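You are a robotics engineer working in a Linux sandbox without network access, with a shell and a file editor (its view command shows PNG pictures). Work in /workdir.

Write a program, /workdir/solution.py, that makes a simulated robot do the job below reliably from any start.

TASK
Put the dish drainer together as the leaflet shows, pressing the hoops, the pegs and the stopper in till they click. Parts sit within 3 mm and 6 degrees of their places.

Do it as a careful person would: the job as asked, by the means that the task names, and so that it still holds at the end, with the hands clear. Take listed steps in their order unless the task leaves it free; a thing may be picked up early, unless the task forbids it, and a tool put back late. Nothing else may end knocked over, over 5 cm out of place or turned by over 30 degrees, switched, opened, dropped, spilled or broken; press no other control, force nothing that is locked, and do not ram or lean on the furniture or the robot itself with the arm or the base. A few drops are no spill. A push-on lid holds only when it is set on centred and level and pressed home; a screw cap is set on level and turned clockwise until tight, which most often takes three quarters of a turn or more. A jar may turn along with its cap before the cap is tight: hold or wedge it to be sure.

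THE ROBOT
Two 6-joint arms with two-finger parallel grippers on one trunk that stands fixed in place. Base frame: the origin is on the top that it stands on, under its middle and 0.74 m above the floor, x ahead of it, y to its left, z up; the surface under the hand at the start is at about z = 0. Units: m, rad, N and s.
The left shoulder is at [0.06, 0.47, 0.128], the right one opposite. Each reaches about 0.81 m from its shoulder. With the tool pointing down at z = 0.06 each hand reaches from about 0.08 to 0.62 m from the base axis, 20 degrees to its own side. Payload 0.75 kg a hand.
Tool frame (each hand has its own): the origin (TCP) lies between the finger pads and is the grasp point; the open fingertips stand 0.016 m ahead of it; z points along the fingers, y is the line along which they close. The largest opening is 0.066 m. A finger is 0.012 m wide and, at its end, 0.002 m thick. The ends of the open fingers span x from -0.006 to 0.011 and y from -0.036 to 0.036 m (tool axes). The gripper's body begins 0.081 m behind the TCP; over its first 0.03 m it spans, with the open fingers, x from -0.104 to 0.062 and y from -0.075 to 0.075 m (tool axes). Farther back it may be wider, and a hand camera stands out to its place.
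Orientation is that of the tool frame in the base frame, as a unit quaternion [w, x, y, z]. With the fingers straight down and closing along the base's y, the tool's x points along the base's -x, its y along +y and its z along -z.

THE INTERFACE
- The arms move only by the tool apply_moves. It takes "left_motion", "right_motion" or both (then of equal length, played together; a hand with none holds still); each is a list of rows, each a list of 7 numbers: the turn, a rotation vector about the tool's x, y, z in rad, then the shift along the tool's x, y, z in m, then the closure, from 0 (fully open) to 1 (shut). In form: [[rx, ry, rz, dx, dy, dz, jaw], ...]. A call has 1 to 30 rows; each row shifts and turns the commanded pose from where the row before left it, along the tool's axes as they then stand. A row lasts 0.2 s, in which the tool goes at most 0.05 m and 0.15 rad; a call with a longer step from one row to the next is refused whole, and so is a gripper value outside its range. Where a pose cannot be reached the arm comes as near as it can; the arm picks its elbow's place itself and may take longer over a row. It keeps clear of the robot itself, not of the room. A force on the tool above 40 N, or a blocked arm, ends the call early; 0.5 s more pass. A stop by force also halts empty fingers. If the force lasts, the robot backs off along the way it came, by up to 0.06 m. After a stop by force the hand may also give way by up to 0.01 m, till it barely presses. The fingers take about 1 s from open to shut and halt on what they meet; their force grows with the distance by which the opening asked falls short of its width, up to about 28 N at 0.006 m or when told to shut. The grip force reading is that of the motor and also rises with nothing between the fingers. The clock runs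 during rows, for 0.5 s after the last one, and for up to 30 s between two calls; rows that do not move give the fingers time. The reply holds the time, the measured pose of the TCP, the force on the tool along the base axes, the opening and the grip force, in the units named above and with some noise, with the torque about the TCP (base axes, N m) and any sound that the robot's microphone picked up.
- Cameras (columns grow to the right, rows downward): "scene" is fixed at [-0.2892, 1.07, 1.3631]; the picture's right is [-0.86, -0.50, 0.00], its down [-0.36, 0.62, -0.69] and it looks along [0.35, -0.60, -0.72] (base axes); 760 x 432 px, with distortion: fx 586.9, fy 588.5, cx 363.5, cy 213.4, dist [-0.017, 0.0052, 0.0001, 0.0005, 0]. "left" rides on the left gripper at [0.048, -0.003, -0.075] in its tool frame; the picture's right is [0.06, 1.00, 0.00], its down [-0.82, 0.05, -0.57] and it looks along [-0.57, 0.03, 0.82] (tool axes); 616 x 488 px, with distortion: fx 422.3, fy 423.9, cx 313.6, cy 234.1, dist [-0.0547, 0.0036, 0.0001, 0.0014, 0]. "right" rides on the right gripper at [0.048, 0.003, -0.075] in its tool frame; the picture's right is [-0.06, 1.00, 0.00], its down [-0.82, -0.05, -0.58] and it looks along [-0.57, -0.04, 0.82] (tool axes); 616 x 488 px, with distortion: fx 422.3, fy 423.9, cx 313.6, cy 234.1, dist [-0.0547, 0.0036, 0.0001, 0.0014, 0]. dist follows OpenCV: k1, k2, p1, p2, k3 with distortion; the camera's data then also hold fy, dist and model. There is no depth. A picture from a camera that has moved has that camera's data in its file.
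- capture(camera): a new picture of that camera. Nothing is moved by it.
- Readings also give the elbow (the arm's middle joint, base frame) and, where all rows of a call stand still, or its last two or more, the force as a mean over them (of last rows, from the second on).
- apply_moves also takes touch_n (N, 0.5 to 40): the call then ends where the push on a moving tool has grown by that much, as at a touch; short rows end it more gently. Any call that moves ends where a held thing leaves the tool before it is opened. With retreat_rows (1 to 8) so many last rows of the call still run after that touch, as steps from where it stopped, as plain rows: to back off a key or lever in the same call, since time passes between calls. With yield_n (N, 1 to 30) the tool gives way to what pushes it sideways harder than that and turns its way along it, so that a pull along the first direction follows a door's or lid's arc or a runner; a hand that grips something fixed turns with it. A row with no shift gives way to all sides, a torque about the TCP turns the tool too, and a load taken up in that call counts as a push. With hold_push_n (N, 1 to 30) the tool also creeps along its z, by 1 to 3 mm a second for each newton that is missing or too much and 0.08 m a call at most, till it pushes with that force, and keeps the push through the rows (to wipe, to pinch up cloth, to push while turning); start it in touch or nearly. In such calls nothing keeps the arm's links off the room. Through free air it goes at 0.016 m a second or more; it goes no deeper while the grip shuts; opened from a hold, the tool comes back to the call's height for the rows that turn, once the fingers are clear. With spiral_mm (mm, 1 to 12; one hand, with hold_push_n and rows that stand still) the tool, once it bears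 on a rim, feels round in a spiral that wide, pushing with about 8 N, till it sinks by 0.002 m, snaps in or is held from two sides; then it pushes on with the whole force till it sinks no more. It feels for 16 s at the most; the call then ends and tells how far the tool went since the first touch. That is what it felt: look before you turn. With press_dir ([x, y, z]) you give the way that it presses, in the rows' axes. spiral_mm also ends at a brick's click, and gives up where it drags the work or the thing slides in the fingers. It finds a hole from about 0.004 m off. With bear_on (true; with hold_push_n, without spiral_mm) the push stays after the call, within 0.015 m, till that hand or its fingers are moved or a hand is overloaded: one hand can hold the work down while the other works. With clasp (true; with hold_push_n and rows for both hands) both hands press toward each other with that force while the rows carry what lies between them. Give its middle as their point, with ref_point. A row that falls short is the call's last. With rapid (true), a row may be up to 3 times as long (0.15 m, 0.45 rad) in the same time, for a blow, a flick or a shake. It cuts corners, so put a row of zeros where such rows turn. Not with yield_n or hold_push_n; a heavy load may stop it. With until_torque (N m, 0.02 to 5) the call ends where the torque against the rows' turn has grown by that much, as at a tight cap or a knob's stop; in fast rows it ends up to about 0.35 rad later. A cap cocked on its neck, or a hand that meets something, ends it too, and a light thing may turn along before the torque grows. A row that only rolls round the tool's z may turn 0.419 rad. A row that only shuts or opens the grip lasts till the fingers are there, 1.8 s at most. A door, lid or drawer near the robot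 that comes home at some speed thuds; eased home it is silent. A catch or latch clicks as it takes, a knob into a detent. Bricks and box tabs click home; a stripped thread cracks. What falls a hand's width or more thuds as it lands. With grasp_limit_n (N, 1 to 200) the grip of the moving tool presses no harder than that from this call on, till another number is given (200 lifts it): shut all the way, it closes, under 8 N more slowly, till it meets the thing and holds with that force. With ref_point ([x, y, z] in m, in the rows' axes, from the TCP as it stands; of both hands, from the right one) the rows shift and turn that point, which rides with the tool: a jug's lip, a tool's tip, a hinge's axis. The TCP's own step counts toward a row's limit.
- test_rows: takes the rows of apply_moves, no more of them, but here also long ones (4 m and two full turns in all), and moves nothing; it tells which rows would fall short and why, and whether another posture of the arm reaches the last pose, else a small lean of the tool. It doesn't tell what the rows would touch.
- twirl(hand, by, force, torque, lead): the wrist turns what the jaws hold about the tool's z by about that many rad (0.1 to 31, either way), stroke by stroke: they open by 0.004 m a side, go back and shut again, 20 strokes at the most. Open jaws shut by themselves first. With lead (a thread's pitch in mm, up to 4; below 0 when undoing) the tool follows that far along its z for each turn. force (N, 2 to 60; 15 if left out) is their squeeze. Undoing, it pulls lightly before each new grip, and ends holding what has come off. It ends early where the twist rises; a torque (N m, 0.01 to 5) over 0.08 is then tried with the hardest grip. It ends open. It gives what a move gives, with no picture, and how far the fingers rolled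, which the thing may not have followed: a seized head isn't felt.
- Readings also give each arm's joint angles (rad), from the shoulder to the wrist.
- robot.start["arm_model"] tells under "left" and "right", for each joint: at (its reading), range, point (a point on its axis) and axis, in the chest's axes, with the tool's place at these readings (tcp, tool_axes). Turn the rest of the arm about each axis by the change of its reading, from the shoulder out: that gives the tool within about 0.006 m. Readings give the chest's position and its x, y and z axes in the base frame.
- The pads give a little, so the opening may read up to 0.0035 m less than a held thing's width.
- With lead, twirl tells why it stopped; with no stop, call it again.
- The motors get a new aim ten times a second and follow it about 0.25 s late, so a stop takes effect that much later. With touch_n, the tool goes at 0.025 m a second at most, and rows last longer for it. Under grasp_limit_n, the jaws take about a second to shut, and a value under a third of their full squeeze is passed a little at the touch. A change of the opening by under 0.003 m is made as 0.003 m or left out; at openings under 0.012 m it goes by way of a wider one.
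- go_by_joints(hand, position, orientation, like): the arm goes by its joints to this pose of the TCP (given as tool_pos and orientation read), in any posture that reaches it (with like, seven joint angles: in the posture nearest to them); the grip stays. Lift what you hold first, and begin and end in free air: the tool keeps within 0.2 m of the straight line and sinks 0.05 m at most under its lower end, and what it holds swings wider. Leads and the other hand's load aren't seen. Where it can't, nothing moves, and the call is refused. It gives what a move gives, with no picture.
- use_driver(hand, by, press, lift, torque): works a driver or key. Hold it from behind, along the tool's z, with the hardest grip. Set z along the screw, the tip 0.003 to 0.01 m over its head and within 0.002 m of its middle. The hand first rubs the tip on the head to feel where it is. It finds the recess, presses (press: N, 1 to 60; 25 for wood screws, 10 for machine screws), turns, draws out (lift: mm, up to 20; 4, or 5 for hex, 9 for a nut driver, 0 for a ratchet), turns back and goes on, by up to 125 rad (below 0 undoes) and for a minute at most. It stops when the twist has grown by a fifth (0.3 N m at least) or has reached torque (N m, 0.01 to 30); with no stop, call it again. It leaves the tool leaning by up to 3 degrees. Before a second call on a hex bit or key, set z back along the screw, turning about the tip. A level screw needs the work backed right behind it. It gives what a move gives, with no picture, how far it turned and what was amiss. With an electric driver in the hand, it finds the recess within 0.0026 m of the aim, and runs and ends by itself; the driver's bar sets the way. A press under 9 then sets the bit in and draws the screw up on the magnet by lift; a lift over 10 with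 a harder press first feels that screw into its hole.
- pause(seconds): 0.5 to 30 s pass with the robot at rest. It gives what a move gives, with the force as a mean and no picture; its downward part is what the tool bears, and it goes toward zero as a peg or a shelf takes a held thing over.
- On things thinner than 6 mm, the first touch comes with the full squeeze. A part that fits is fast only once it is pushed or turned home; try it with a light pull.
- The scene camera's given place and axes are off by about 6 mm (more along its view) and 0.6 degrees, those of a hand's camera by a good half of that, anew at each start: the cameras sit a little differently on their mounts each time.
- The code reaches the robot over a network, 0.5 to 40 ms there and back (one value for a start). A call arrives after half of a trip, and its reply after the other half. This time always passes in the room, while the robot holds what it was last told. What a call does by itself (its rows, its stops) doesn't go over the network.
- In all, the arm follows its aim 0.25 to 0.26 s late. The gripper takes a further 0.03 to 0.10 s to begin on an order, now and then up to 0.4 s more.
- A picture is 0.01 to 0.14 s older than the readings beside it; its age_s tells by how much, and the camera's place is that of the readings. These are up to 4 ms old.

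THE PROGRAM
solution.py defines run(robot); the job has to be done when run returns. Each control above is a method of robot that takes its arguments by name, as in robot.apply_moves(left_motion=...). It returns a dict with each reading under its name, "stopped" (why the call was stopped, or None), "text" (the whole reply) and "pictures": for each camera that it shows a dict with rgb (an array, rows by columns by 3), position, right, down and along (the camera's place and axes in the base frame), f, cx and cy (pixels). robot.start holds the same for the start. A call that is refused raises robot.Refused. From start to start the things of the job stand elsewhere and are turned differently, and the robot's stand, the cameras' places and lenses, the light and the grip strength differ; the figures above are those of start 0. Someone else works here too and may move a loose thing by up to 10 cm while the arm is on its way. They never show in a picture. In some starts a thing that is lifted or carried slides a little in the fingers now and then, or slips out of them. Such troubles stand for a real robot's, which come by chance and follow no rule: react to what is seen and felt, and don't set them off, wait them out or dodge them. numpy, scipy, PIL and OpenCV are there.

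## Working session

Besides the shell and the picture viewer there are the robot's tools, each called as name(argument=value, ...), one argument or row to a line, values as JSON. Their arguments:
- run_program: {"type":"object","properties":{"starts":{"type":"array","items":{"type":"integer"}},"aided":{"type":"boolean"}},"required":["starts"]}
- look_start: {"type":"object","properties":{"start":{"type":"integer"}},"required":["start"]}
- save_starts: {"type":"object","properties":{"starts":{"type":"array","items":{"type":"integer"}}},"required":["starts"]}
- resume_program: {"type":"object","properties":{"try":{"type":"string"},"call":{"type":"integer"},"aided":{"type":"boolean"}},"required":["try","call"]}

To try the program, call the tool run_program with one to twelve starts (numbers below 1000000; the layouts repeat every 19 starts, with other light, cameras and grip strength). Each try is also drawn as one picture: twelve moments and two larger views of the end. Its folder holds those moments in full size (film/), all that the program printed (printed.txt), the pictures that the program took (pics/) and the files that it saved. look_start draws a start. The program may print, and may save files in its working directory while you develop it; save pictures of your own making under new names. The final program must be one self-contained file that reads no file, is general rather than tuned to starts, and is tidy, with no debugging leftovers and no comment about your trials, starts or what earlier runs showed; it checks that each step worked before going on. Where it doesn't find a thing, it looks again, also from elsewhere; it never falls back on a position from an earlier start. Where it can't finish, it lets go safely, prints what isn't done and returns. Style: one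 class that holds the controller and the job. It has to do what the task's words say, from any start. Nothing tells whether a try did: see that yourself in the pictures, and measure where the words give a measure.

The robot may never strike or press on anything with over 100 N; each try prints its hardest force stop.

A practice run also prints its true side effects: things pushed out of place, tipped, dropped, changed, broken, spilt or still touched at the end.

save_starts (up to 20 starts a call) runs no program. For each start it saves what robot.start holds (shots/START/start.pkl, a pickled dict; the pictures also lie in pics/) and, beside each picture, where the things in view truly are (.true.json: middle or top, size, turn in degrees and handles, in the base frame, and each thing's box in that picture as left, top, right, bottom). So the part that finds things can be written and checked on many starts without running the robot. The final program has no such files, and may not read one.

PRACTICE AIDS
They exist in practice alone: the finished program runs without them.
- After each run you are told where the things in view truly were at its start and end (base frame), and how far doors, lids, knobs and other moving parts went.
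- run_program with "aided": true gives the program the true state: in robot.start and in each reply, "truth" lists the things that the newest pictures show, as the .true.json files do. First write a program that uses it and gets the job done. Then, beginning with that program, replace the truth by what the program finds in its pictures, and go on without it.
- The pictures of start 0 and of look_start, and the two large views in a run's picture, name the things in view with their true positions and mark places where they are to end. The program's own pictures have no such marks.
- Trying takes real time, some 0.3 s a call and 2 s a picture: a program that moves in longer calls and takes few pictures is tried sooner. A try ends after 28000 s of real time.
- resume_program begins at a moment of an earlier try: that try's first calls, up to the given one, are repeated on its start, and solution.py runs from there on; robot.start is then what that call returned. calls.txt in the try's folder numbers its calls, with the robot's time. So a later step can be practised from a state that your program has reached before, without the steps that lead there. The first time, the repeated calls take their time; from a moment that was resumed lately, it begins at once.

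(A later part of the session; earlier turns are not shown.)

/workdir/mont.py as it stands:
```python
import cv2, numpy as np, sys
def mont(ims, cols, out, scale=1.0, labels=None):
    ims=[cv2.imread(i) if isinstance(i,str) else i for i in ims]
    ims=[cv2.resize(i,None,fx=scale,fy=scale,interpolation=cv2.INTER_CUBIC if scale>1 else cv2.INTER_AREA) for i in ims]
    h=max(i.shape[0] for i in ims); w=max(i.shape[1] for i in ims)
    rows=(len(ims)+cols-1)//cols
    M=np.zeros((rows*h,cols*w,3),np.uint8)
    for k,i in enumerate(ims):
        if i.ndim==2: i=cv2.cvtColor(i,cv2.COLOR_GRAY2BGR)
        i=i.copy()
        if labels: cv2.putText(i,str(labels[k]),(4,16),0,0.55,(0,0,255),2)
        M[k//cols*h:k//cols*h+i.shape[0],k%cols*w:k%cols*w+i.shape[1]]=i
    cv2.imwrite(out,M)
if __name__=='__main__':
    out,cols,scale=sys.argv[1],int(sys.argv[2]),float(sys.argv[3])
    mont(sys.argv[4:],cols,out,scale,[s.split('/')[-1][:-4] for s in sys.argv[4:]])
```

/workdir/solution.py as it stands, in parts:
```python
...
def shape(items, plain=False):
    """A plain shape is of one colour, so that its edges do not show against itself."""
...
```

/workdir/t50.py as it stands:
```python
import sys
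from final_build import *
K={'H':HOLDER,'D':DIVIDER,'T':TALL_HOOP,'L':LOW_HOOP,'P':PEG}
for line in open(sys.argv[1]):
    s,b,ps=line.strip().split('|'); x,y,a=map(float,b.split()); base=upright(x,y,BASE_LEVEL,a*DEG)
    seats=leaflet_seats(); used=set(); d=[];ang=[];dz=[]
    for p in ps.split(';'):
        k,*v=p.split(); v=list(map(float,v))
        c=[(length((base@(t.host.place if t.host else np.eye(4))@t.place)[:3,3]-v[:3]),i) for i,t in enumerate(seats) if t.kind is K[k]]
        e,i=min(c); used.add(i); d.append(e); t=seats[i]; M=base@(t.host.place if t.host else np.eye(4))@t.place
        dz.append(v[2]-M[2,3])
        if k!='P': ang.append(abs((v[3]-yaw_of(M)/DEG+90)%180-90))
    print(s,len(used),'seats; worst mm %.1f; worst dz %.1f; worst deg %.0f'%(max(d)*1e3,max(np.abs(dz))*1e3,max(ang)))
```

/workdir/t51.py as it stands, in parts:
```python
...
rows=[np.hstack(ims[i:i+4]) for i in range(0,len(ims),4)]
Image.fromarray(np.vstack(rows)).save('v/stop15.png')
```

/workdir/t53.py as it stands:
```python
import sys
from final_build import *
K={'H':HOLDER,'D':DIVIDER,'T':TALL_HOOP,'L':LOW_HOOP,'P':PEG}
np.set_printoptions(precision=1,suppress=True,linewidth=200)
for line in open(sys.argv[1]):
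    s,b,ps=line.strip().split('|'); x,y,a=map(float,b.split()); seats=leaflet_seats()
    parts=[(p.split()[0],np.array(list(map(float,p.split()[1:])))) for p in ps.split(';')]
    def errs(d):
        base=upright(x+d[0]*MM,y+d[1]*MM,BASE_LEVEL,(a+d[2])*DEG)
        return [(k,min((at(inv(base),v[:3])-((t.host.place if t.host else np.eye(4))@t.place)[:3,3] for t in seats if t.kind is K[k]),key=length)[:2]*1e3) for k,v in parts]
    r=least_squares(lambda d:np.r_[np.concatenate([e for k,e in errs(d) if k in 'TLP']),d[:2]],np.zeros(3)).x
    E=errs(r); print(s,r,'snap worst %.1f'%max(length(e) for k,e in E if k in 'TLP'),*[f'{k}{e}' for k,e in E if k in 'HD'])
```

run_program(
  starts=[50,51,52,53,73,55,56,57,58,63],
)

```text
start 50: the program ran to its end; ended at 1993 s after 923 calls; force stops 0; side effects: none; picture: runs/016_start50/film.png
truly, at the start (base frame, m): drainer base middle [0.303, 0.07, 0.018], turned -4.0 degrees; cutlery holder middle [0.469, -0.262, 0.057], turned -90.0 degrees; cutlery divider middle [0.343, -0.302, 0.066], turned -90.0 degrees; cutlery holder middle [0.505, -0.366, 0.057], turned -142.0 degrees; cutlery divider middle [0.273, -0.302, 0.066], turned -90.0 degrees; tall plate hoop middle [0.494, 0.403, 0.07], turned -5.0 degrees; tall plate hoop middle [0.449, 0.406, 0.07], turned -5.0 degrees; tall plate hoop middle [0.404, 0.41, 0.07], turned -5.0 degrees; low plate hoop middle [0.359, 0.414, 0.05], turned -5.0 degrees; low plate hoop middle [0.315, 0.417, 0.05], turned -5.0 degrees; low plate hoop middle [0.27, 0.421, 0.05], turned -5.0 degrees; low plate hoop middle [0.225, 0.424, 0.05], turned -5.0 degrees; glass peg middle [0.264, -0.179, 0.062], turned -90.0 degrees; glass peg middle [0.319, -0.179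, 0.062], turned -90.0 degrees; glass peg middle [0.374, -0.179, 0.062], turned -90.0 degrees; glass peg middle [0.429, -0.179, 0.062], turned -90.0 degrees
truly, at the end (base frame, m): drainer base middle [0.302, 0.07, 0.018], turned -4.0 degrees; cutlery holder middle [0.439, 0.072, 0.054], turned -4.0 degrees; cutlery divider middle [0.44, 0.072, 0.067], turned -4.0 degrees; cutlery holder middle [0.433, -0.016, 0.054], turned -4.0 degrees; cutlery divider middle [0.434, -0.016, 0.067], turned -4.0 degrees; tall plate hoop middle [0.219, 0.025, 0.081], turned 176.0 degrees; tall plate hoop middle [0.185, 0.027, 0.081], turned -4.0 degrees; tall plate hoop middle [0.15, 0.029, 0.081], turned -4.0 degrees; low plate hoop middle [0.359, 0.016, 0.061], turned -4.0 degrees; low plate hoop middle [0.254, 0.022, 0.061], turned -4.0 degrees; low plate hoop middle [0.289, 0.02, 0.061], turned 176.0 degrees; low plate hoop middle [0.324, 0.018, 0.061], turned -4.0 degrees; glass peg middle [0.163, 0.163, 0.073], turned 24.0 degrees; glass peg middle [0.229, 0.159, 0.073], turned 23.0 degrees; glass peg middle [0.295, 0.155, 0.073], turned 23.0 degrees; glass peg middle [0.361, 0.151, 0.073], turned 4.0 degrees
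Setback: the low hoop is not where it was.
The drainer is put together.

start 51: the program ran to its end; ended at 1632 s after 817 calls; force stops 0; side effects: none; picture: runs/016_start51/film.png
truly, at the start (base frame, m): drainer base middle [0.392, 0.048, 0.018], turned -89.0 degrees; cutlery holder middle [0.42, -0.272, 0.057], turned -8.0 degrees; cutlery divider middle [0.334, -0.31, 0.066], turned -92.0 degrees; cutlery holder middle [0.267, -0.41, 0.054], turned 24.0 degrees; cutlery divider middle [0.264, -0.308, 0.066], turned -92.0 degrees; tall plate hoop middle [0.5, 0.376, 0.07], turned -3.0 degrees; tall plate hoop middle [0.455, 0.378, 0.07], turned -3.0 degrees; tall plate hoop middle [0.41, 0.38, 0.07], turned -3.0 degrees; low plate hoop middle [0.365, 0.382, 0.05], turned -3.0 degrees; low plate hoop middle [0.32, 0.385, 0.05], turned -3.0 degrees; low plate hoop middle [0.275, 0.387, 0.05], turned -3.0 degrees; low plate hoop middle [0.23, 0.389, 0.05], turned -3.0 degrees; glass peg middle [0.258, -0.185, 0.062], turned -92.0 degrees; glass peg middle [0.313, -0.187, 0.062], turned -92.0 degrees; glass peg middle [0.368, -0.188, 0.062], turned -92.0 degrees; glass peg middle [0.423, -0.19, 0.062], turned -92.0 degrees
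truly, at the end (base frame, m): drainer base middle [0.392, 0.048, 0.018], turned -89.0 degrees; cutlery holder middle [0.405, -0.087, 0.054], turned 90.0 degrees; cutlery divider middle [0.405, -0.087, 0.067], turned 90.0 degrees; cutlery holder middle [0.317, -0.088, 0.054], turned -90.0 degrees; cutlery divider middle [0.316, -0.089, 0.067], turned -90.0 degrees; tall plate hoop middle [0.341, 0.127, 0.081], turned 91.0 degrees; tall plate hoop middle [0.341, 0.162, 0.081], turned 91.0 degrees; tall plate hoop middle [0.34, 0.197, 0.081], turned -89.0 degrees; low plate hoop middle [0.343, -0.013, 0.061], turned -90.0 degrees; low plate hoop middle [0.342, 0.092, 0.061], turned 91.0 degrees; low plate hoop middle [0.342, 0.057, 0.061], turned -89.0 degrees; low plate hoop middle [0.343, 0.022, 0.061], turned 91.0 degrees; glass peg middle [0.476, 0.194, 0.073], turned 0.0 degrees; glass peg middle [0.476, 0.128, 0.073], turned -21.0 degrees; glass peg middle [0.477, 0.062, 0.073], turned 20.0 degrees; glass peg middle [0.478, -0.004, 0.073], turned -3.0 degrees
The drainer is put together.

start 52: the program ran to its end; ended at 1593 s after 764 calls; force stops 0; side effects: none; picture: runs/016_start52/film.png
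truly, at the start (base frame, m): drainer base middle [0.383, 0.063, 0.018], turned -91.0 degrees; cutlery holder middle [0.418, -0.271, 0.057], turned 68.0 degrees; cutlery divider middle [0.343, -0.31, 0.066], turned -90.0 degrees; cutlery holder middle [0.535, -0.4, 0.054], turned 58.0 degrees; cutlery divider middle [0.273, -0.31, 0.066], turned -90.0 degrees; tall plate hoop middle [0.501, 0.406, 0.07], turned -1.0 degrees; tall plate hoop middle [0.456, 0.407, 0.07], turned -1.0 degrees; tall plate hoop middle [0.411, 0.408, 0.07], turned -1.0 degrees; low plate hoop middle [0.366, 0.409, 0.05], turned -1.0 degrees; low plate hoop middle [0.321, 0.41, 0.05], turned -1.0 degrees; low plate hoop middle [0.276, 0.411, 0.05], turned -1.0 degrees; low plate hoop middle [0.231, 0.412, 0.05], turned -1.0 degrees; glass peg middle [0.263, -0.187, 0.062], turned -90.0 degrees; glass peg middle [0.318, -0.187, 0.062], turned -90.0 degrees; glass peg middle [0.373, -0.187, 0.062], turned -90.0 degrees; glass peg middle [0.428, -0.187, 0.062], turned -90.0 degrees
truly, at the end (base frame, m): drainer base middle [0.383, 0.063, 0.018], turned -91.0 degrees; cutlery holder middle [0.394, -0.072, 0.054], turned -91.0 degrees; cutlery divider middle [0.394, -0.072, 0.067], turned 89.0 degrees; cutlery holder middle [0.304, -0.071, 0.054], turned 89.0 degrees; cutlery divider middle [0.303, -0.07, 0.067], turned -91.0 degrees; tall plate hoop middle [0.334, 0.143, 0.081], turned 89.0 degrees; tall plate hoop middle [0.335, 0.178, 0.081], turned -91.0 degrees; tall plate hoop middle [0.335, 0.213, 0.081], turned -91.0 degrees; low plate hoop middle [0.332, 0.004, 0.061], turned 89.0 degrees; low plate hoop middle [0.334, 0.108, 0.061], turned 89.0 degrees; low plate hoop middle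 [0.333, 0.074, 0.061], turned -91.0 degrees; low plate hoop middle [0.333, 0.039, 0.061], turned 89.0 degrees; glass peg middle [0.47, 0.207, 0.073], turned 18.0 degrees; glass peg middle [0.469, 0.141, 0.073], turned -22.0 degrees; glass peg middle [0.468, 0.075, 0.073], turned 18.0 degrees; glass peg middle [0.467, 0.009, 0.073], turned -3.0 degrees
The drainer is put together.

start 53: the program ran to its end; ended at 1546 s after 749 calls; force stops 0; side effects: none; picture: runs/016_start53/film.png
truly, at the start (base frame, m): drainer base middle [0.327, -0.001, 0.018], turned -93.0 degrees; cutlery holder middle [0.235, -0.457, 0.054], turned 23.0 degrees; cutlery divider middle [0.288, -0.36, 0.066], turned -89.0 degrees; cutlery holder middle [0.459, -0.269, 0.057], turned 69.0 degrees; cutlery divider middle [0.218, -0.361, 0.066], turned -89.0 degrees; tall plate hoop middle [0.453, 0.341, 0.07], turned 5.0 degrees; tall plate hoop middle [0.408, 0.337, 0.07], turned 5.0 degrees; tall plate hoop middle [0.363, 0.332, 0.07], turned 5.0 degrees; low plate hoop middle [0.318, 0.328, 0.05], turned 5.0 degrees; low plate hoop middle [0.274, 0.324, 0.05], turned 5.0 degrees; low plate hoop middle [0.229, 0.319, 0.05], turned 5.0 degrees; low plate hoop middle [0.184, 0.315, 0.05], turned 5.0 degrees; glass peg middle [0.207, -0.238, 0.062], turned -89.0 degrees; glass peg middle [0.262, -0.237, 0.062], turned -89.0 degrees; glass peg middle [0.317, -0.236, 0.062], turned -89.0 degrees; glass peg middle [0.372, -0.236, 0.062], turned -89.0 degrees
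truly, at the end (base frame, m): drainer base middle [0.327, -0.001, 0.018], turned -93.0 degrees; cutlery holder middle [0.241, -0.131, 0.054], turned -94.0 degrees; cutlery divider middle [0.331, -0.135, 0.067], turned -93.0 degrees; cutlery holder middle [0.332, -0.135, 0.054], turned 87.0 degrees; cutlery divider middle [0.24, -0.131, 0.067], turned -94.0 degrees; tall plate hoop middle [0.281, 0.082, 0.081], turned -93.0 degrees; tall plate hoop middle [0.283, 0.117, 0.081], turned 87.0 degrees; tall plate hoop middle [0.285, 0.152, 0.081], turned 87.0 degrees; low plate hoop middle [0.273, -0.058, 0.061], turned -93.0 degrees; low plate hoop middle [0.279, 0.047, 0.061], turned -93.0 degrees; low plate hoop middle [0.277, 0.012, 0.061], turned -94.0 degrees; low plate hoop middle [0.275, -0.023, 0.061], turned -93.0 degrees; glass peg middle [0.42, 0.139, 0.073], turned 14.0 degrees; glass peg middle [0.416, 0.073, 0.073], turned -7.0 degrees; glass peg middle [0.412, 0.008, 0.073], turned -80.0 degrees; glass peg middle [0.409, -0.058, 0.073], turned -80.0 degrees
The drainer is put together.

start 73: the program ran to its end; ended at 1681 s after 819 calls; force stops 0; side effects: none; picture: runs/016_start73/film.png
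truly, at the start (base frame, m): drainer base middle [0.303, 0.067, 0.018], turned -19.0 degrees; cutlery holder middle [0.413, -0.321, 0.057], turned -131.0 degrees; cutlery divider middle [0.346, -0.308, 0.066], turned -87.0 degrees; cutlery holder middle [0.51, -0.372, 0.057], turned 178.0 degrees; cutlery divider middle [0.276, -0.311, 0.066], turned -87.0 degrees; tall plate hoop middle [0.502, 0.406, 0.07], turned 5.0 degrees; tall plate hoop middle [0.457, 0.403, 0.07], turned 5.0 degrees; tall plate hoop middle [0.413, 0.399, 0.07], turned 5.0 degrees; low plate hoop middle [0.368, 0.395, 0.05], turned 5.0 degrees; low plate hoop middle [0.323, 0.392, 0.05], turned 5.0 degrees; low plate hoop middle [0.278, 0.388, 0.05], turned 5.0 degrees; low plate hoop middle [0.233, 0.384, 0.05], turned 5.0 degrees; glass peg middle [0.261, -0.189, 0.062], turned -87.0 degrees; glass peg middle [0.316, -0.186, 0.062], turned -87.0 degrees; glass peg middle [0.371, -0.184, 0.062], turned -87.0 degrees; glass peg middle [0.426, -0.181, 0.062], turned -87.0 degrees
truly, at the end (base frame, m): drainer base middle [0.302, 0.066, 0.018], turned -19.0 degrees; cutlery holder middle [0.406, -0.05, 0.054], turned -18.0 degrees; cutlery divider middle [0.407, -0.051, 0.067], turned 162.0 degrees; cutlery holder middle [0.435, 0.033, 0.054], turned 161.0 degrees; cutlery divider middle [0.435, 0.033, 0.067], turned 161.0 degrees; tall plate hoop middle [0.211, 0.044, 0.081], turned 161.0 degrees; tall plate hoop middle [0.178, 0.055, 0.081], turned 162.0 degrees; tall plate hoop middle [0.144, 0.066, 0.081], turned 161.0 degrees; low plate hoop middle [0.343, -0.001, 0.061], turned 161.0 degrees; low plate hoop middle [0.244, 0.033, 0.061], turned -18.0 degrees; low plate hoop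 middle [0.277, 0.022, 0.061], turned -19.0 degrees; low plate hoop middle [0.31, 0.011, 0.061], turned -19.0 degrees; glass peg middle [0.192, 0.193, 0.073], turned 10.0 degrees; glass peg middle [0.255, 0.172, 0.073], turned 49.0 degrees; glass peg middle [0.317, 0.151, 0.073], turned 30.0 degrees; glass peg middle [0.38, 0.13, 0.073], turned 10.0 degrees
The drainer is put together.

start 55: the program ran to its end; ended at 1626 s after 786 calls; force stops 0; side effects: none; picture: runs/016_start55/film.png
truly, at the start (base frame, m): drainer base middle [0.386, 0.062, 0.018], turned -86.0 degrees; cutlery holder middle [0.443, -0.296, 0.057], turned -22.0 degrees; cutlery divider middle [0.343, -0.31, 0.066], turned -90.0 degrees; cutlery holder middle [0.413, -0.387, 0.057], turned -95.0 degrees; cutlery divider middle [0.273, -0.31, 0.066], turned -90.0 degrees; tall plate hoop middle [0.5, 0.36, 0.07], turned -1.0 degrees; tall plate hoop middle [0.455, 0.36, 0.07], turned -1.0 degrees; tall plate hoop middle [0.41, 0.361, 0.07], turned -1.0 degrees; low plate hoop middle [0.365, 0.361, 0.05], turned -1.0 degrees; low plate hoop middle [0.32, 0.362, 0.05], turned -1.0 degrees; low plate hoop middle [0.275, 0.363, 0.05], turned -1.0 degrees; low plate hoop middle [0.23, 0.363, 0.05], turned -1.0 degrees; glass peg middle [0.263, -0.187, 0.062], turned -90.0 degrees; glass peg middle [0.318, -0.187, 0.062], turned -90.0 degrees; glass peg middle [0.373, -0.187, 0.062], turned -90.0 degrees; glass peg middle [0.428, -0.187, 0.062], turned -90.0 degrees
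truly, at the end (base frame, m): drainer base middle [0.386, 0.062, 0.018], turned -86.0 degrees; cutlery holder middle [0.406, -0.072, 0.054], turned 93.0 degrees; cutlery divider middle [0.405, -0.073, 0.067], turned 93.0 degrees; cutlery holder middle [0.317, -0.078, 0.054], turned 93.0 degrees; cutlery divider middle [0.317, -0.078, 0.067], turned -87.0 degrees; tall plate hoop middle [0.331, 0.139, 0.081], turned -86.0 degrees; tall plate hoop middle [0.329, 0.173, 0.081], turned -86.0 degrees; tall plate hoop middle [0.327, 0.208, 0.081], turned -87.0 degrees; low plate hoop middle [0.34, -0.001, 0.061], turned -86.0 degrees; low plate hoop middle [0.334, 0.104, 0.061], turned -87.0 degrees; low plate hoop middle [0.336, 0.069, 0.061], turned -86.0 degrees; low plate hoop middle [0.338, 0.034, 0.061], turned -87.0 degrees; glass peg middle [0.462, 0.212, 0.073], turned 3.0 degrees; glass peg middle [0.466, 0.146, 0.073], turned -18.0 degrees; glass peg middle [0.47, 0.08, 0.073], turned -137.0 degrees; glass peg middle [0.474, 0.014, 0.073], turned -19.0 degrees
Setback: the peg is not where it was.
The drainer is put together.

start 56: the program ran to its end; ended at 1574 s after 795 calls; force stops 0; side effects: none; picture: runs/016_start56/film.png
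truly, at the start (base frame, m): drainer base middle [0.282, -0.013, 0.018], turned -171.0 degrees; cutlery holder middle [0.349, -0.287, 0.057], turned -102.0 degrees; cutlery divider middle [0.286, -0.359, 0.066], turned -86.0 degrees; cutlery holder middle [0.459, -0.308, 0.057], turned -43.0 degrees; cutlery divider middle [0.217, -0.364, 0.066], turned -86.0 degrees; tall plate hoop middle [0.446, 0.309, 0.07], turned -9.0 degrees; tall plate hoop middle [0.402, 0.316, 0.07], turned -9.0 degrees; tall plate hoop middle [0.358, 0.323, 0.07], turned -9.0 degrees; low plate hoop middle [0.313, 0.33, 0.05], turned -9.0 degrees; low plate hoop middle [0.269, 0.337, 0.05], turned -9.0 degrees; low plate hoop middle [0.224, 0.345, 0.05], turned -9.0 degrees; low plate hoop middle [0.18, 0.352, 0.05], turned -9.0 degrees; glass peg middle [0.198, -0.242, 0.062], turned -86.0 degrees; glass peg middle [0.253, -0.238, 0.062], turned -86.0 degrees; glass peg middle [0.308, -0.234, 0.062], turned -86.0 degrees; glass peg middle [0.363, -0.231, 0.062], turned -86.0 degrees
truly, at the end (base frame, m): drainer base middle [0.282, -0.013, 0.018], turned -171.0 degrees; cutlery holder middle [0.151, -0.046, 0.054], turned 9.0 degrees; cutlery divider middle [0.151, -0.046, 0.067], turned -171.0 degrees; cutlery holder middle [0.136, 0.043, 0.054], turned 9.0 degrees; cutlery divider middle [0.137, 0.043, 0.067], turned -171.0 degrees; tall plate hoop middle [0.353, 0.049, 0.081], turned -171.0 degrees; tall plate hoop middle [0.422, 0.061, 0.081], turned 10.0 degrees; tall plate hoop middle [0.387, 0.055, 0.081], turned -170.0 degrees; low plate hoop middle [0.214, 0.026, 0.061], turned -171.0 degrees; low plate hoop middle [0.318, 0.044, 0.061], turned 9.0 degrees; low plate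 hoop middle [0.284, 0.038, 0.061], turned 9.0 degrees; low plate hoop middle [0.249, 0.032, 0.061], turned -170.0 degrees; glass peg middle [0.374, -0.084, 0.073], turned 144.0 degrees; glass peg middle [0.439, -0.073, 0.073], turned 159.0 degrees; glass peg middle [0.244, -0.106, 0.073], turned 139.0 degrees; glass peg middle [0.309, -0.095, 0.073], turned 179.0 degrees
The drainer is put together.

start 57: the program ran to its end; ended at 1607 s after 770 calls; force stops 0; side effects: none; picture: runs/016_start57/film.png
truly, at the start (base frame, m): drainer base middle [0.387, 0.067, 0.018], turned -94.0 degrees; cutlery holder middle [0.324, -0.41, 0.054], turned 9.0 degrees; cutlery divider middle [0.343, -0.31, 0.066], turned -90.0 degrees; cutlery holder middle [0.445, -0.321, 0.057], turned 139.0 degrees; cutlery divider middle [0.273, -0.31, 0.066], turned -90.0 degrees; tall plate hoop middle [0.492, 0.39, 0.07], turned -8.0 degrees; tall plate hoop middle [0.448, 0.396, 0.07], turned -8.0 degrees; tall plate hoop middle [0.403, 0.403, 0.07], turned -8.0 degrees; low plate hoop middle [0.359, 0.409, 0.05], turned -8.0 degrees; low plate hoop middle [0.314, 0.415, 0.05], turned -8.0 degrees; low plate hoop middle [0.27, 0.422, 0.05], turned -8.0 degrees; low plate hoop middle [0.225, 0.428, 0.05], turned -8.0 degrees; glass peg middle [0.263, -0.187, 0.062], turned -90.0 degrees; glass peg middle [0.318, -0.187, 0.062], turned -90.0 degrees; glass peg middle [0.373, -0.187, 0.062], turned -90.0 degrees; glass peg middle [0.428, -0.187, 0.062], turned -90.0 degrees
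truly, at the end (base frame, m): drainer base middle [0.387, 0.067, 0.018], turned -94.0 degrees; cutlery holder middle [0.299, -0.063, 0.054], turned 86.0 degrees; cutlery divider middle [0.39, -0.068, 0.067], turned 86.0 degrees; cutlery holder middle [0.389, -0.068, 0.054], turned -94.0 degrees; cutlery divider middle [0.299, -0.063, 0.067], turned -94.0 degrees; tall plate hoop middle [0.342, 0.151, 0.081], turned -94.0 degrees; tall plate hoop middle [0.345, 0.185, 0.081], turned -94.0 degrees; tall plate hoop middle [0.347, 0.22, 0.081], turned -94.0 degrees; low plate hoop middle [0.333, 0.011, 0.061], turned -94.0 degrees; low plate hoop middle [0.34, 0.116, 0.061], turned 86.0 degrees; low plate hoop middle [0.337, 0.081, 0.061], turned 86.0 degrees; low plate hoop middle [0.335, 0.046, 0.061], turned 86.0 degrees; glass peg middle [0.481, 0.206, 0.073], turned -4.0 degrees; glass peg middle [0.477, 0.14, 0.073], turned 0.0 degrees; glass peg middle [0.472, 0.074, 0.073], turned -5.0 degrees; glass peg middle [0.468, 0.009, 0.073], turned -26.0 degrees
Setback: the low hoop has shifted in the fingers.
The drainer is put together.

start 58: the program ran to its end; ended at 1661 s after 821 calls; force stops 0; side effects: none; picture: runs/016_start58/film.png
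truly, at the start (base frame, m): drainer base middle [0.271, 0.025, 0.018], turned 175.0 degrees; cutlery holder middle [0.443, -0.321, 0.057], turned -129.0 degrees; cutlery divider middle [0.296, -0.375, 0.066], turned -89.0 degrees; cutlery holder middle [0.467, -0.41, 0.057], turned 98.0 degrees; cutlery divider middle [0.226, -0.377, 0.066], turned -89.0 degrees; tall plate hoop middle [0.449, 0.324, 0.07], turned 4.0 degrees; tall plate hoop middle [0.404, 0.32, 0.07], turned 4.0 degrees; tall plate hoop middle [0.36, 0.317, 0.07], turned 4.0 degrees; low plate hoop middle [0.315, 0.314, 0.05], turned 4.0 degrees; low plate hoop middle [0.27, 0.31, 0.05], turned 4.0 degrees; low plate hoop middle [0.225, 0.307, 0.05], turned 4.0 degrees; low plate hoop middle [0.18, 0.304, 0.05], turned 4.0 degrees; glass peg middle [0.213, -0.254, 0.062], turned -89.0 degrees; glass peg middle [0.267, -0.252, 0.062], turned -89.0 degrees; glass peg middle [0.322, -0.251, 0.062], turned -89.0 degrees; glass peg middle [0.377, -0.25, 0.062], turned -89.0 degrees
truly, at the end (base frame, m): drainer base middle [0.271, 0.025, 0.018], turned 175.0 degrees; cutlery holder middle [0.135, 0.025, 0.054], turned 175.0 degrees; cutlery divider middle [0.136, 0.026, 0.067], turned 175.0 degrees; cutlery holder middle [0.143, 0.114, 0.054], turned 175.0 degrees; cutlery divider middle [0.143, 0.114, 0.067], turned 175.0 degrees; tall plate hoop middle [0.425, 0.062, 0.081], turned -5.0 degrees; tall plate hoop middle [0.355, 0.068, 0.081], turned -5.0 degrees; tall plate hoop middle [0.39, 0.065, 0.081], turned 175.0 degrees; low plate hoop middle [0.215, 0.08, 0.061], turned -5.0 degrees; low plate hoop middle [0.32, 0.071, 0.061], turned -5.0 degrees; low plate hoop middle [0.285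, 0.074, 0.061], turned -5.0 degrees; low plate hoop middle [0.25, 0.077, 0.061], turned -5.0 degrees; glass peg middle [0.211, -0.055, 0.073], turned 6.0 degrees; glass peg middle [0.277, -0.061, 0.073], turned -74.0 degrees; glass peg middle [0.408, -0.072, 0.073], turned 85.0 degrees; glass peg middle [0.342, -0.066, 0.073], turned 82.0 degrees
The drainer is put together.

start 63: the program ran to its end; ended at 1711 s after 828 calls; force stops 0; side effects: none; picture: runs/016_start63/film.png
truly, at the start (base frame, m): drainer base middle [0.255, 0.069, 0.018], turned 83.0 degrees; cutlery holder middle [0.453, -0.297, 0.057], turned 112.0 degrees; cutlery divider middle [0.3, -0.353, 0.066], turned -81.0 degrees; cutlery holder middle [0.358, -0.327, 0.057], turned 110.0 degrees; cutlery divider middle [0.231, -0.364, 0.066], turned -81.0 degrees; tall plate hoop middle [0.466, 0.402, 0.07], turned 5.0 degrees; tall plate hoop middle [0.421, 0.398, 0.07], turned 5.0 degrees; tall plate hoop middle [0.376, 0.393, 0.07], turned 5.0 degrees; low plate hoop middle [0.332, 0.389, 0.05], turned 5.0 degrees; low plate hoop middle [0.287, 0.385, 0.05], turned 5.0 degrees; low plate hoop middle [0.242, 0.381, 0.05], turned 5.0 degrees; low plate hoop middle [0.197, 0.376, 0.05], turned 5.0 degrees; glass peg middle [0.203, -0.244, 0.062], turned -81.0 degrees; glass peg middle [0.257, -0.235, 0.062], turned -81.0 degrees; glass peg middle [0.311, -0.227, 0.062], turned -81.0 degrees; glass peg middle [0.366, -0.219, 0.062], turned -81.0 degrees
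truly, at the end (base frame, m): drainer base middle [0.255, 0.069, 0.018], turned 83.0 degrees; cutlery holder middle [0.349, 0.194, 0.054], turned 83.0 degrees; cutlery divider middle [0.259, 0.203, 0.067], turned -97.0 degrees; cutlery holder middle [0.259, 0.204, 0.054], turned 83.0 degrees; cutlery divider middle [0.348, 0.194, 0.067], turned 83.0 degrees; tall plate hoop middle [0.291, -0.051, 0.081], turned 83.0 degrees; tall plate hoop middle [0.287, -0.086, 0.081], turned 83.0 degrees; tall plate hoop middle [0.295, -0.017, 0.081], turned 84.0 degrees; low plate hoop middle [0.312, 0.122, 0.061], turned -97.0 degrees; low plate hoop middle [0.299, 0.018, 0.061], turned 83.0 degrees; low plate hoop middle [0.303, 0.053, 0.061], turned -97.0 degrees; low plate hoop middle [0.308, 0.088, 0.061], turned -97.0 degrees; glass peg middle [0.177, 0.131, 0.073], turned -171.0 degrees; glass peg middle [0.169, 0.066, 0.073], turned -168.0 degrees; glass peg middle [0.153, -0.065, 0.073], turned -127.0 degrees; glass peg middle [0.161, 0.0, 0.073], turned 113.0 degrees
Setback: there is no free way for the right arm.
The drainer is put together.
```

```bash
cd /workdir && cmp solution.py runs/016_start50/solution.py && echo "solution.py is the file that ran" && cat > /tmp/ends16.txt <<'E'
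50|0.302 0.07 -4|H 0.439 0.072 0.054 -4;D 0.44 0.072 0.067 -4;H 0.433 -0.016 0.054 -4;D 0.434 -0.016 0.067 -4;T 0.219 0.025 0.081 176;T 0.185 0.027 0.081 -4;T 0.15 0.029 0.081 -4;L 0.359 0.016 0.061 -4;L 0.254 0.022 0.061 -4;L 0.289 0.02 0.061 176;L 0.324 0.018 0.061 -4;P 0.163 0.163 0.073 0;P 0.229 0.159 0.073 0;P 0.295 0.155 0.073 0;P 0.361 0.151 0.073 0
51|0.392 0.048 -89|H 0.405 -0.087 0.054 90;D 0.405 -0.087 0.067 90;H 0.317 -0.088 0.054 -90;D 0.316 -0.089 0.067 -90;T 0.341 0.127 0.081 91;T 0.341 0.162 0.081 91;T 0.34 0.197 0.081 -89;L 0.343 -0.013 0.061 -90;L 0.342 0.092 0.061 91;L 0.342 0.057 0.061 -89;L 0.343 0.022 0.061 91;P 0.476 0.194 0.073 0;P 0.476 0.128 0.073 0;P 0.477 0.062 0.073 0;P 0.478 -0.004 0.073 0
52|0.383 0.063 -91|H 0.394 -0.072 0.054 -91;D 0.394 -0.072 0.067 89;H 0.304 -0.071 0.054 89;D 0.303 -0.07 0.067 -91;T 0.334 0.143 0.081 89;T 0.335 0.178 0.081 -91;T 0.335 0.213 0.081 -91;L 0.332 0.004 0.061 89;L 0.334 0.108 0.061 89;L 0.333 0.074 0.061 -91;L 0.333 0.039 0.061 89;P 0.47 0.207 0.073 0;P 0.469 0.141 0.073 0;P 0.468 0.075 0.073 0;P 0.467 0.009 0.073 0
53|0.327 -0.001 -93|H 0.241 -0.131 0.054 -94;D 0.331 -0.135 0.067 -93;H 0.332 -0.135 0.054 87;D 0.24 -0.131 0.067 -94;T 0.281 0.082 0.081 -93;T 0.283 0.117 0.081 87;T 0.285 0.152 0.081 87;L 0.273 -0.058 0.061 -93;L 0.279 0.047 0.061 -93;L 0.277 0.012 0.061 -94;L 0.275 -0.023 0.061 -93;P 0.42 0.139 0.073 0;P 0.416 0.073 0.073 0;P 0.412 0.008 0.073 0;P 0.409 -0.058 0.073 0
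73|0.302 0.066 -19|H 0.406 -0.05 0.054 -18;D 0.407 -0.051 0.067 162;H 0.435 0.033 0.054 161;D 0.435 0.033 0.067 161;T 0.211 0.044 0.081 161;T 0.178 0.055 0.081 162;T 0.144 0.066 0.081 161;L 0.343 -0.001 0.061 161;L 0.244 0.033 0.061 -18;L 0.277 0.022 0.061 -19;L 0.31 0.011 0.061 -19;P 0.192 0.193 0.073 0;P 0.255 0.172 0.073 0;P 0.317 0.151 0.073 0;P 0.38 0.13 0.073 0
55|0.386 0.062 -86|H 0.406 -0.072 0.054 93;D 0.405 -0.073 0.067 93;H 0.317 -0.078 0.054 93;D 0.317 -0.078 0.067 -87;T 0.331 0.139 0.081 -86;T 0.329 0.173 0.081 -86;T 0.327 0.208 0.081 -87;L 0.34 -0.001 0.061 -86;L 0.334 0.104 0.061 -87;L 0.336 0.069 0.061 -86;L 0.338 0.034 0.061 -87;P 0.462 0.212 0.073 0;P 0.466 0.146 0.073 0;P 0.47 0.08 0.073 0;P 0.474 0.014 0.073 0
56|0.282 -0.013 -171|H 0.151 -0.046 0.054 9;D 0.151 -0.046 0.067 -171;H 0.136 0.043 0.054 9;D 0.137 0.043 0.067 -171;T 0.353 0.049 0.081 -171;T 0.422 0.061 0.081 10;T 0.387 0.055 0.081 -170;L 0.214 0.026 0.061 -171;L 0.318 0.044 0.061 9;L 0.284 0.038 0.061 9;L 0.249 0.032 0.061 -170;P 0.374 -0.084 0.073 0;P 0.439 -0.073 0.073 0;P 0.244 -0.106 0.073 0;P 0.309 -0.095 0.073 0
57|0.387 0.067 -94|H 0.299 -0.063 0.054 86;D 0.39 -0.068 0.067 86;H 0.389 -0.068 0.054 -94;D 0.299 -0.063 0.067 -94;T 0.342 0.151 0.081 -94;T 0.345 0.185 0.081 -94;T 0.347 0.22 0.081 -94;L 0.333 0.011 0.061 -94;L 0.34 0.116 0.061 86;L 0.337 0.081 0.061 86;L 0.335 0.046 0.061 86;P 0.481 0.206 0.073 0;P 0.477 0.14 0.073 0;P 0.472 0.074 0.073 0;P 0.468 0.009 0.073 0
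58|0.271 0.025 175|H 0.135 0.025 0.054 175;D 0.136 0.026 0.067 175;H 0.143 0.114 0.054 175;D 0.143 0.114 0.067 175;T 0.425 0.062 0.081 -5;T 0.355 0.068 0.081 -5;T 0.39 0.065 0.081 175;L 0.215 0.08 0.061 -5;L 0.32 0.071 0.061 -5;L 0.285 0.074 0.061 -5;L 0.25 0.077 0.061 -5;P 0.211 -0.055 0.073 0;P 0.277 -0.061 0.073 0;P 0.408 -0.072 0.073 0;P 0.342 -0.066 0.073 0
63|0.255 0.069 83|H 0.349 0.194 0.054 83;D 0.259 0.203 0.067 -97;H 0.259 0.204 0.054 83;D 0.348 0.194 0.067 83;T 0.291 -0.051 0.081 83;T 0.287 -0.086 0.081 83;T 0.295 -0.017 0.081 84;L 0.312 0.122 0.061 -97;L 0.299 0.018 0.061 83;L 0.303 0.053 0.061 -97;L 0.308 0.088 0.061 -97;P 0.177 0.131 0.073 0;P 0.169 0.066 0.073 0;P 0.153 -0.065 0.073 0;P 0.161 0.0 0.073 0
E
python3 t50.py /tmp/ends16.txt; python3 t53.py /tmp/ends16.txt; sed -i "s#'v/stop15.png'#f'v/stop{sys.argv[2]}.png'#" t51.py; python3 t51.py /tmp/ends16.txt 016
python3 - <<'E'
import glob,cv2,numpy as np
ims=[]
for s in (50,51,52,53,73,55,56,57,58,63):
    im=cv2.imread(sorted(glob.glob(f'/workdir/runs/016_start{s}/film/*.png'))[-1]); h,w=im.shape[:2]
    im=cv2.resize(im[:,int(.12*w):int(.82*w)],(450,366)); cv2.putText(im,str(s),(5,22),0,.8,(0,0,255),2); ims.append(im)
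ims+=[ims[0]*0]*2
cv2.imwrite('/workdir/v/end016.png',np.vstack([np.hstack(ims[i:i+4]) for i in (0,4,8)]))
E
grep -n -E "open\(|pickle|truth|imwrite|\.load\(|note\(|import os|start [0-9]" solution.py; grep -n "^class \|print(" solution.py
```

```text
solution.py is the file that ran
50 15 seats; worst mm 3.1; worst dz 1.3; worst deg 0
51 15 seats; worst mm 1.8; worst dz 1.3; worst deg 1
52 15 seats; worst mm 1.7; worst dz 1.3; worst deg 0
53 15 seats; worst mm 2.2; worst dz 1.3; worst deg 1
73 15 seats; worst mm 2.9; worst dz 1.3; worst deg 1
55 15 seats; worst mm 2.7; worst dz 1.3; worst deg 1
56 15 seats; worst mm 1.9; worst dz 1.3; worst deg 1
57 15 seats; worst mm 1.6; worst dz 1.3; worst deg 0
58 15 seats; worst mm 1.4; worst dz 1.3; worst deg 0
63 15 seats; worst mm 1.6; worst dz 1.3; worst deg 1
50 [ 0.4 -0.5  0.4] snap worst 0.6 H[ 1.2 -0.8] D[ 2.2 -0.8] H[0.7 1. ] D[1.7 1. ]
51 [ 0.3 -0.2 -0.2] snap worst 0.7 H[-0.1 -1.1] D[-0.1 -1.1] H[-0.3  0.8] D[ 0.7 -0.2]
52 [ 0.  -0.1  0.3] snap worst 0.7 H[-0.2  0.7] D[-0.2  0.7] H[-0.1  0.7] D[-1.1 -0.3]
53 [-0.4  0.3 -0.2] snap worst 0.7 H[-0.1 -0.2] D[-1.2 -0.1] H[-1.2  0.9] D[-0.1 -1.2]
73 [0.4 0.1 0.4] snap worst 0.7 H[0.1 0.9] D[1.4 0.3] H[ 1.2 -1.1] D[ 1.2 -1.1]
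55 [ 0.2 -0.1 -0.5] snap worst 0.6 H[-0.1 -0.5] D[ 0.8 -1.5] H[0.3 0.3] D[0.3 0.3]
56 [ 0.  -0.2  0.5] snap worst 0.6 H[-0.3 -1.3] D[-0.3 -1.3] H[-0.3 -1.6] D[-1.3 -1.4]
57 [-0.4  0.3  0.1] snap worst 0.6 H[ 1.  -0.5] D[-0.3  0.7] H[-0.2 -0.3] D[ 1.  -0.5]
58 [-0.1  0.   0.1] snap worst 0.5 H[ 0.4 -0.4] D[-0.5 -1.5] H[0.  0.3] D[0.  0.3]
63 [-0.  -0.3  0.2] snap worst 0.6 H[ 0.6 -0.5] D[-1.2 -0. ] H[-0.2  0.1] D[0.5 0.5]
28:class Record:
1177:class Setback(Exception):
1185:class DeadEnd(Setback):
1189:class Job:
2326:                print(f"Setback: {setback}.")
2348:            print(f"Left for later: {dead_end}.")
2385:        print("Not in place: " + ", ".join(undone) if undone else "The drainer is put together.")
```

View /workdir/v/stop016.png

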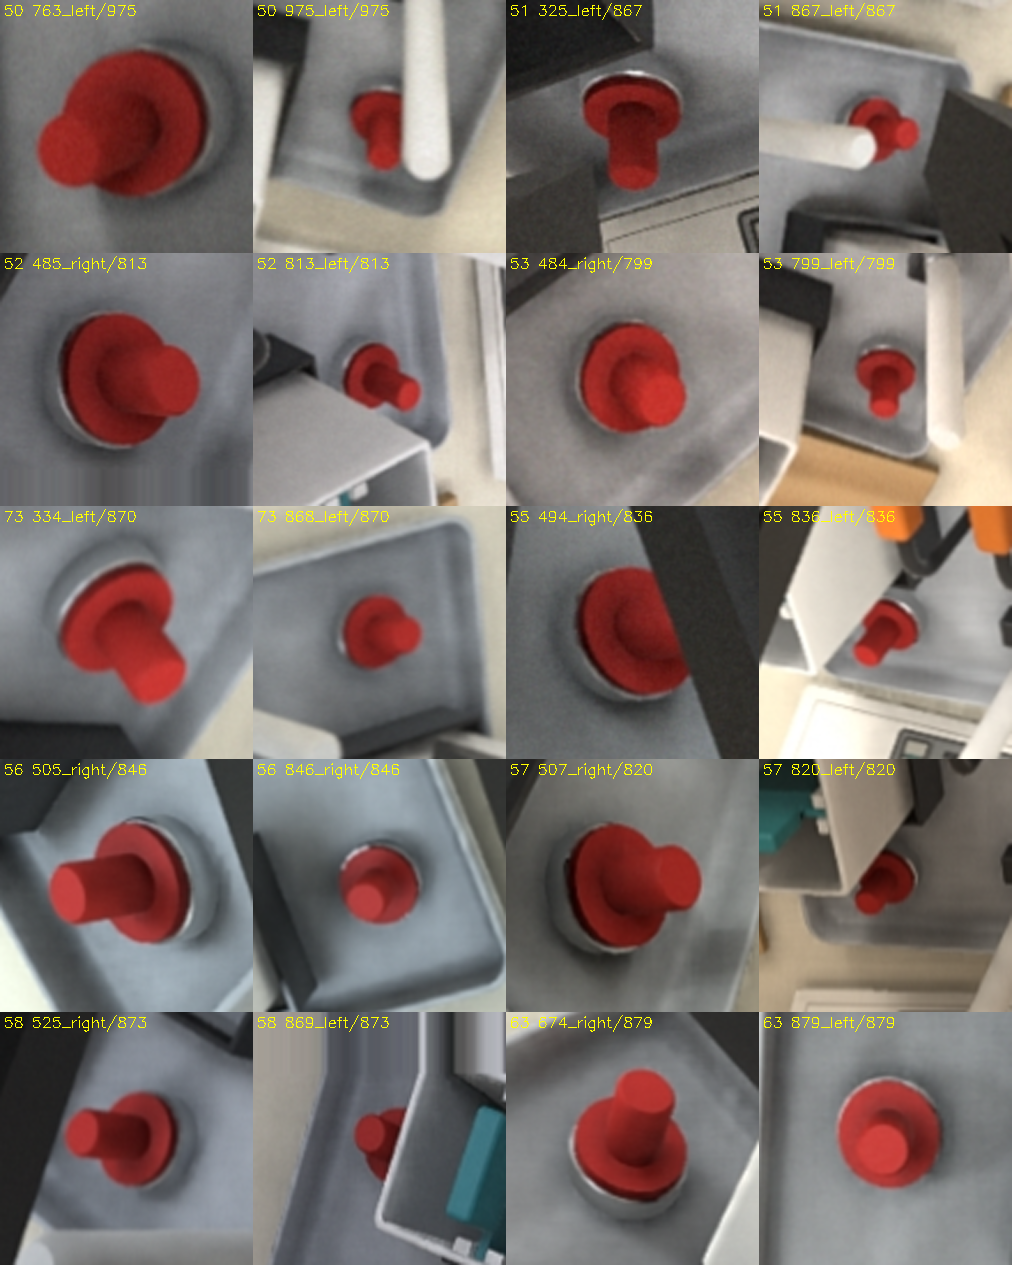

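View /workdir/v/end016.png

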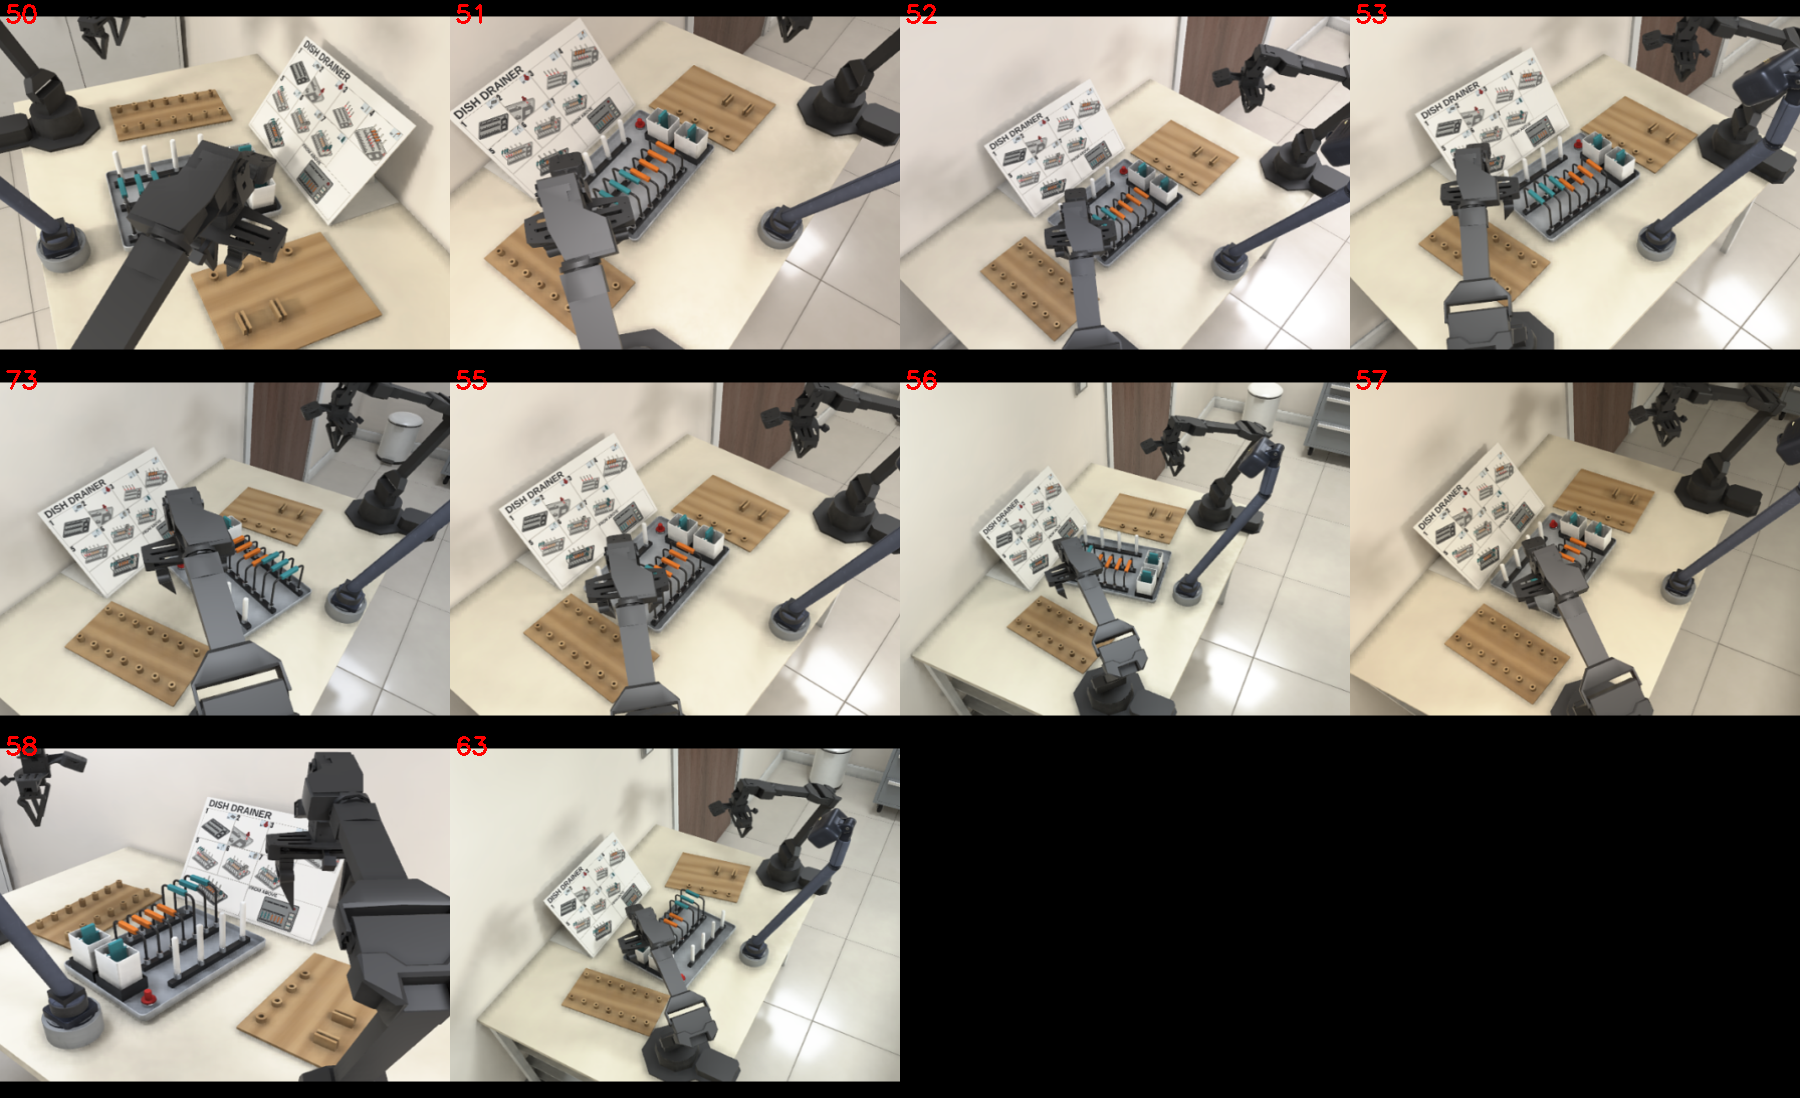

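```bash
cd /workdir && python3 - <<'E'
import glob,cv2,numpy as np
ims=[]
for s,box in ((50,(100,40,580,400)),(55,(120,90,560,420))):
    for f in sorted(glob.glob(f'runs/016_start{s}/film/*.png')):
        im=cv2.imread(f); k=im.shape[1]/760; x0,y0,x1,y1=[int(k*c) for c in box]
        im=cv2.resize(im[y0:y1,x0:x1],(320,240),interpolation=cv2.INTER_AREA); cv2.putText(im,f'{s} '+f.split('_')[-1][:-4],(5,18),0,.6,(0,0,255),2); ims.append(im)
cv2.imwrite('v/f016.png',np.vstack([np.hstack(ims[i:i+6]) for i in range(0,24,6)]))
E
grep -n -B12 "not where it was" solution.py | sed -n 1,70p | cut -c1-120
```

```text
1777-        if found.hits > least and found.share > 0.52:
1778-            view = moved_view(view, M @ inv(found.pose) @ view.cam)
1779-        view.astray = found.shown > 2 * least and found.share < 0.42
1780-        return view
1781-
1782-    def on_base(self, arm, views):
1783-        around, prior = self.surroundings(arm, ["base"]), stiffness(1.5 * MM, 0.4 * DEG)
1784-        return [self.anchor(view, BASE, self.base, around, prior, 60) for view in views]
1785-
1786-    def observe_on_base(self, arm, part, keep_off=None):
1787-        views = self.on_base(arm, self.observe(arm, part, 3, keep_off))
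1788-        if all(view.astray for view in views):
1789:            raise Setback("the base is not where it was", self.base[:3, 3])
--
1941-        if part in (self.left.held, self.right.held):
1942-            return Setback(f"the {part.kind.name} {how}")
1943-        self.doubt(part)
1944-        return Setback(f"the {part.kind.name} {how}", part.pose[:3, 3])
1945-
1946-    def widest(self, arm, Q, openings, room):
1947-        """The first of these openings that leaves the fingers room in all of these postures."""
1948-        around = self.surroundings(arm)
1949-        gaps = np.array([self.clearance(arm, Q, around, opening).min() for opening in openings])
1950-        return openings[np.argmax(gaps >= min(room, gaps.max() - 0.3 * MM))]
1951-
1952-    def confirm(self, arm, part):
1953:        """Looks at a part from close by. If it is not where it was, a look round comes first."""
1954-        found = self.locate(part, [self.look(arm)], arm, (2 * MM, 2 * DEG))
1955-        if differ(found.pose, part.pose, 4 * MM, 8 * DEG) or not self.accept(part, found):
1956-            part.questioned = not part.questioned
1957-            if part.questioned:
1958:                raise Setback(f"the {part.kind.name} is not where it was",
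```

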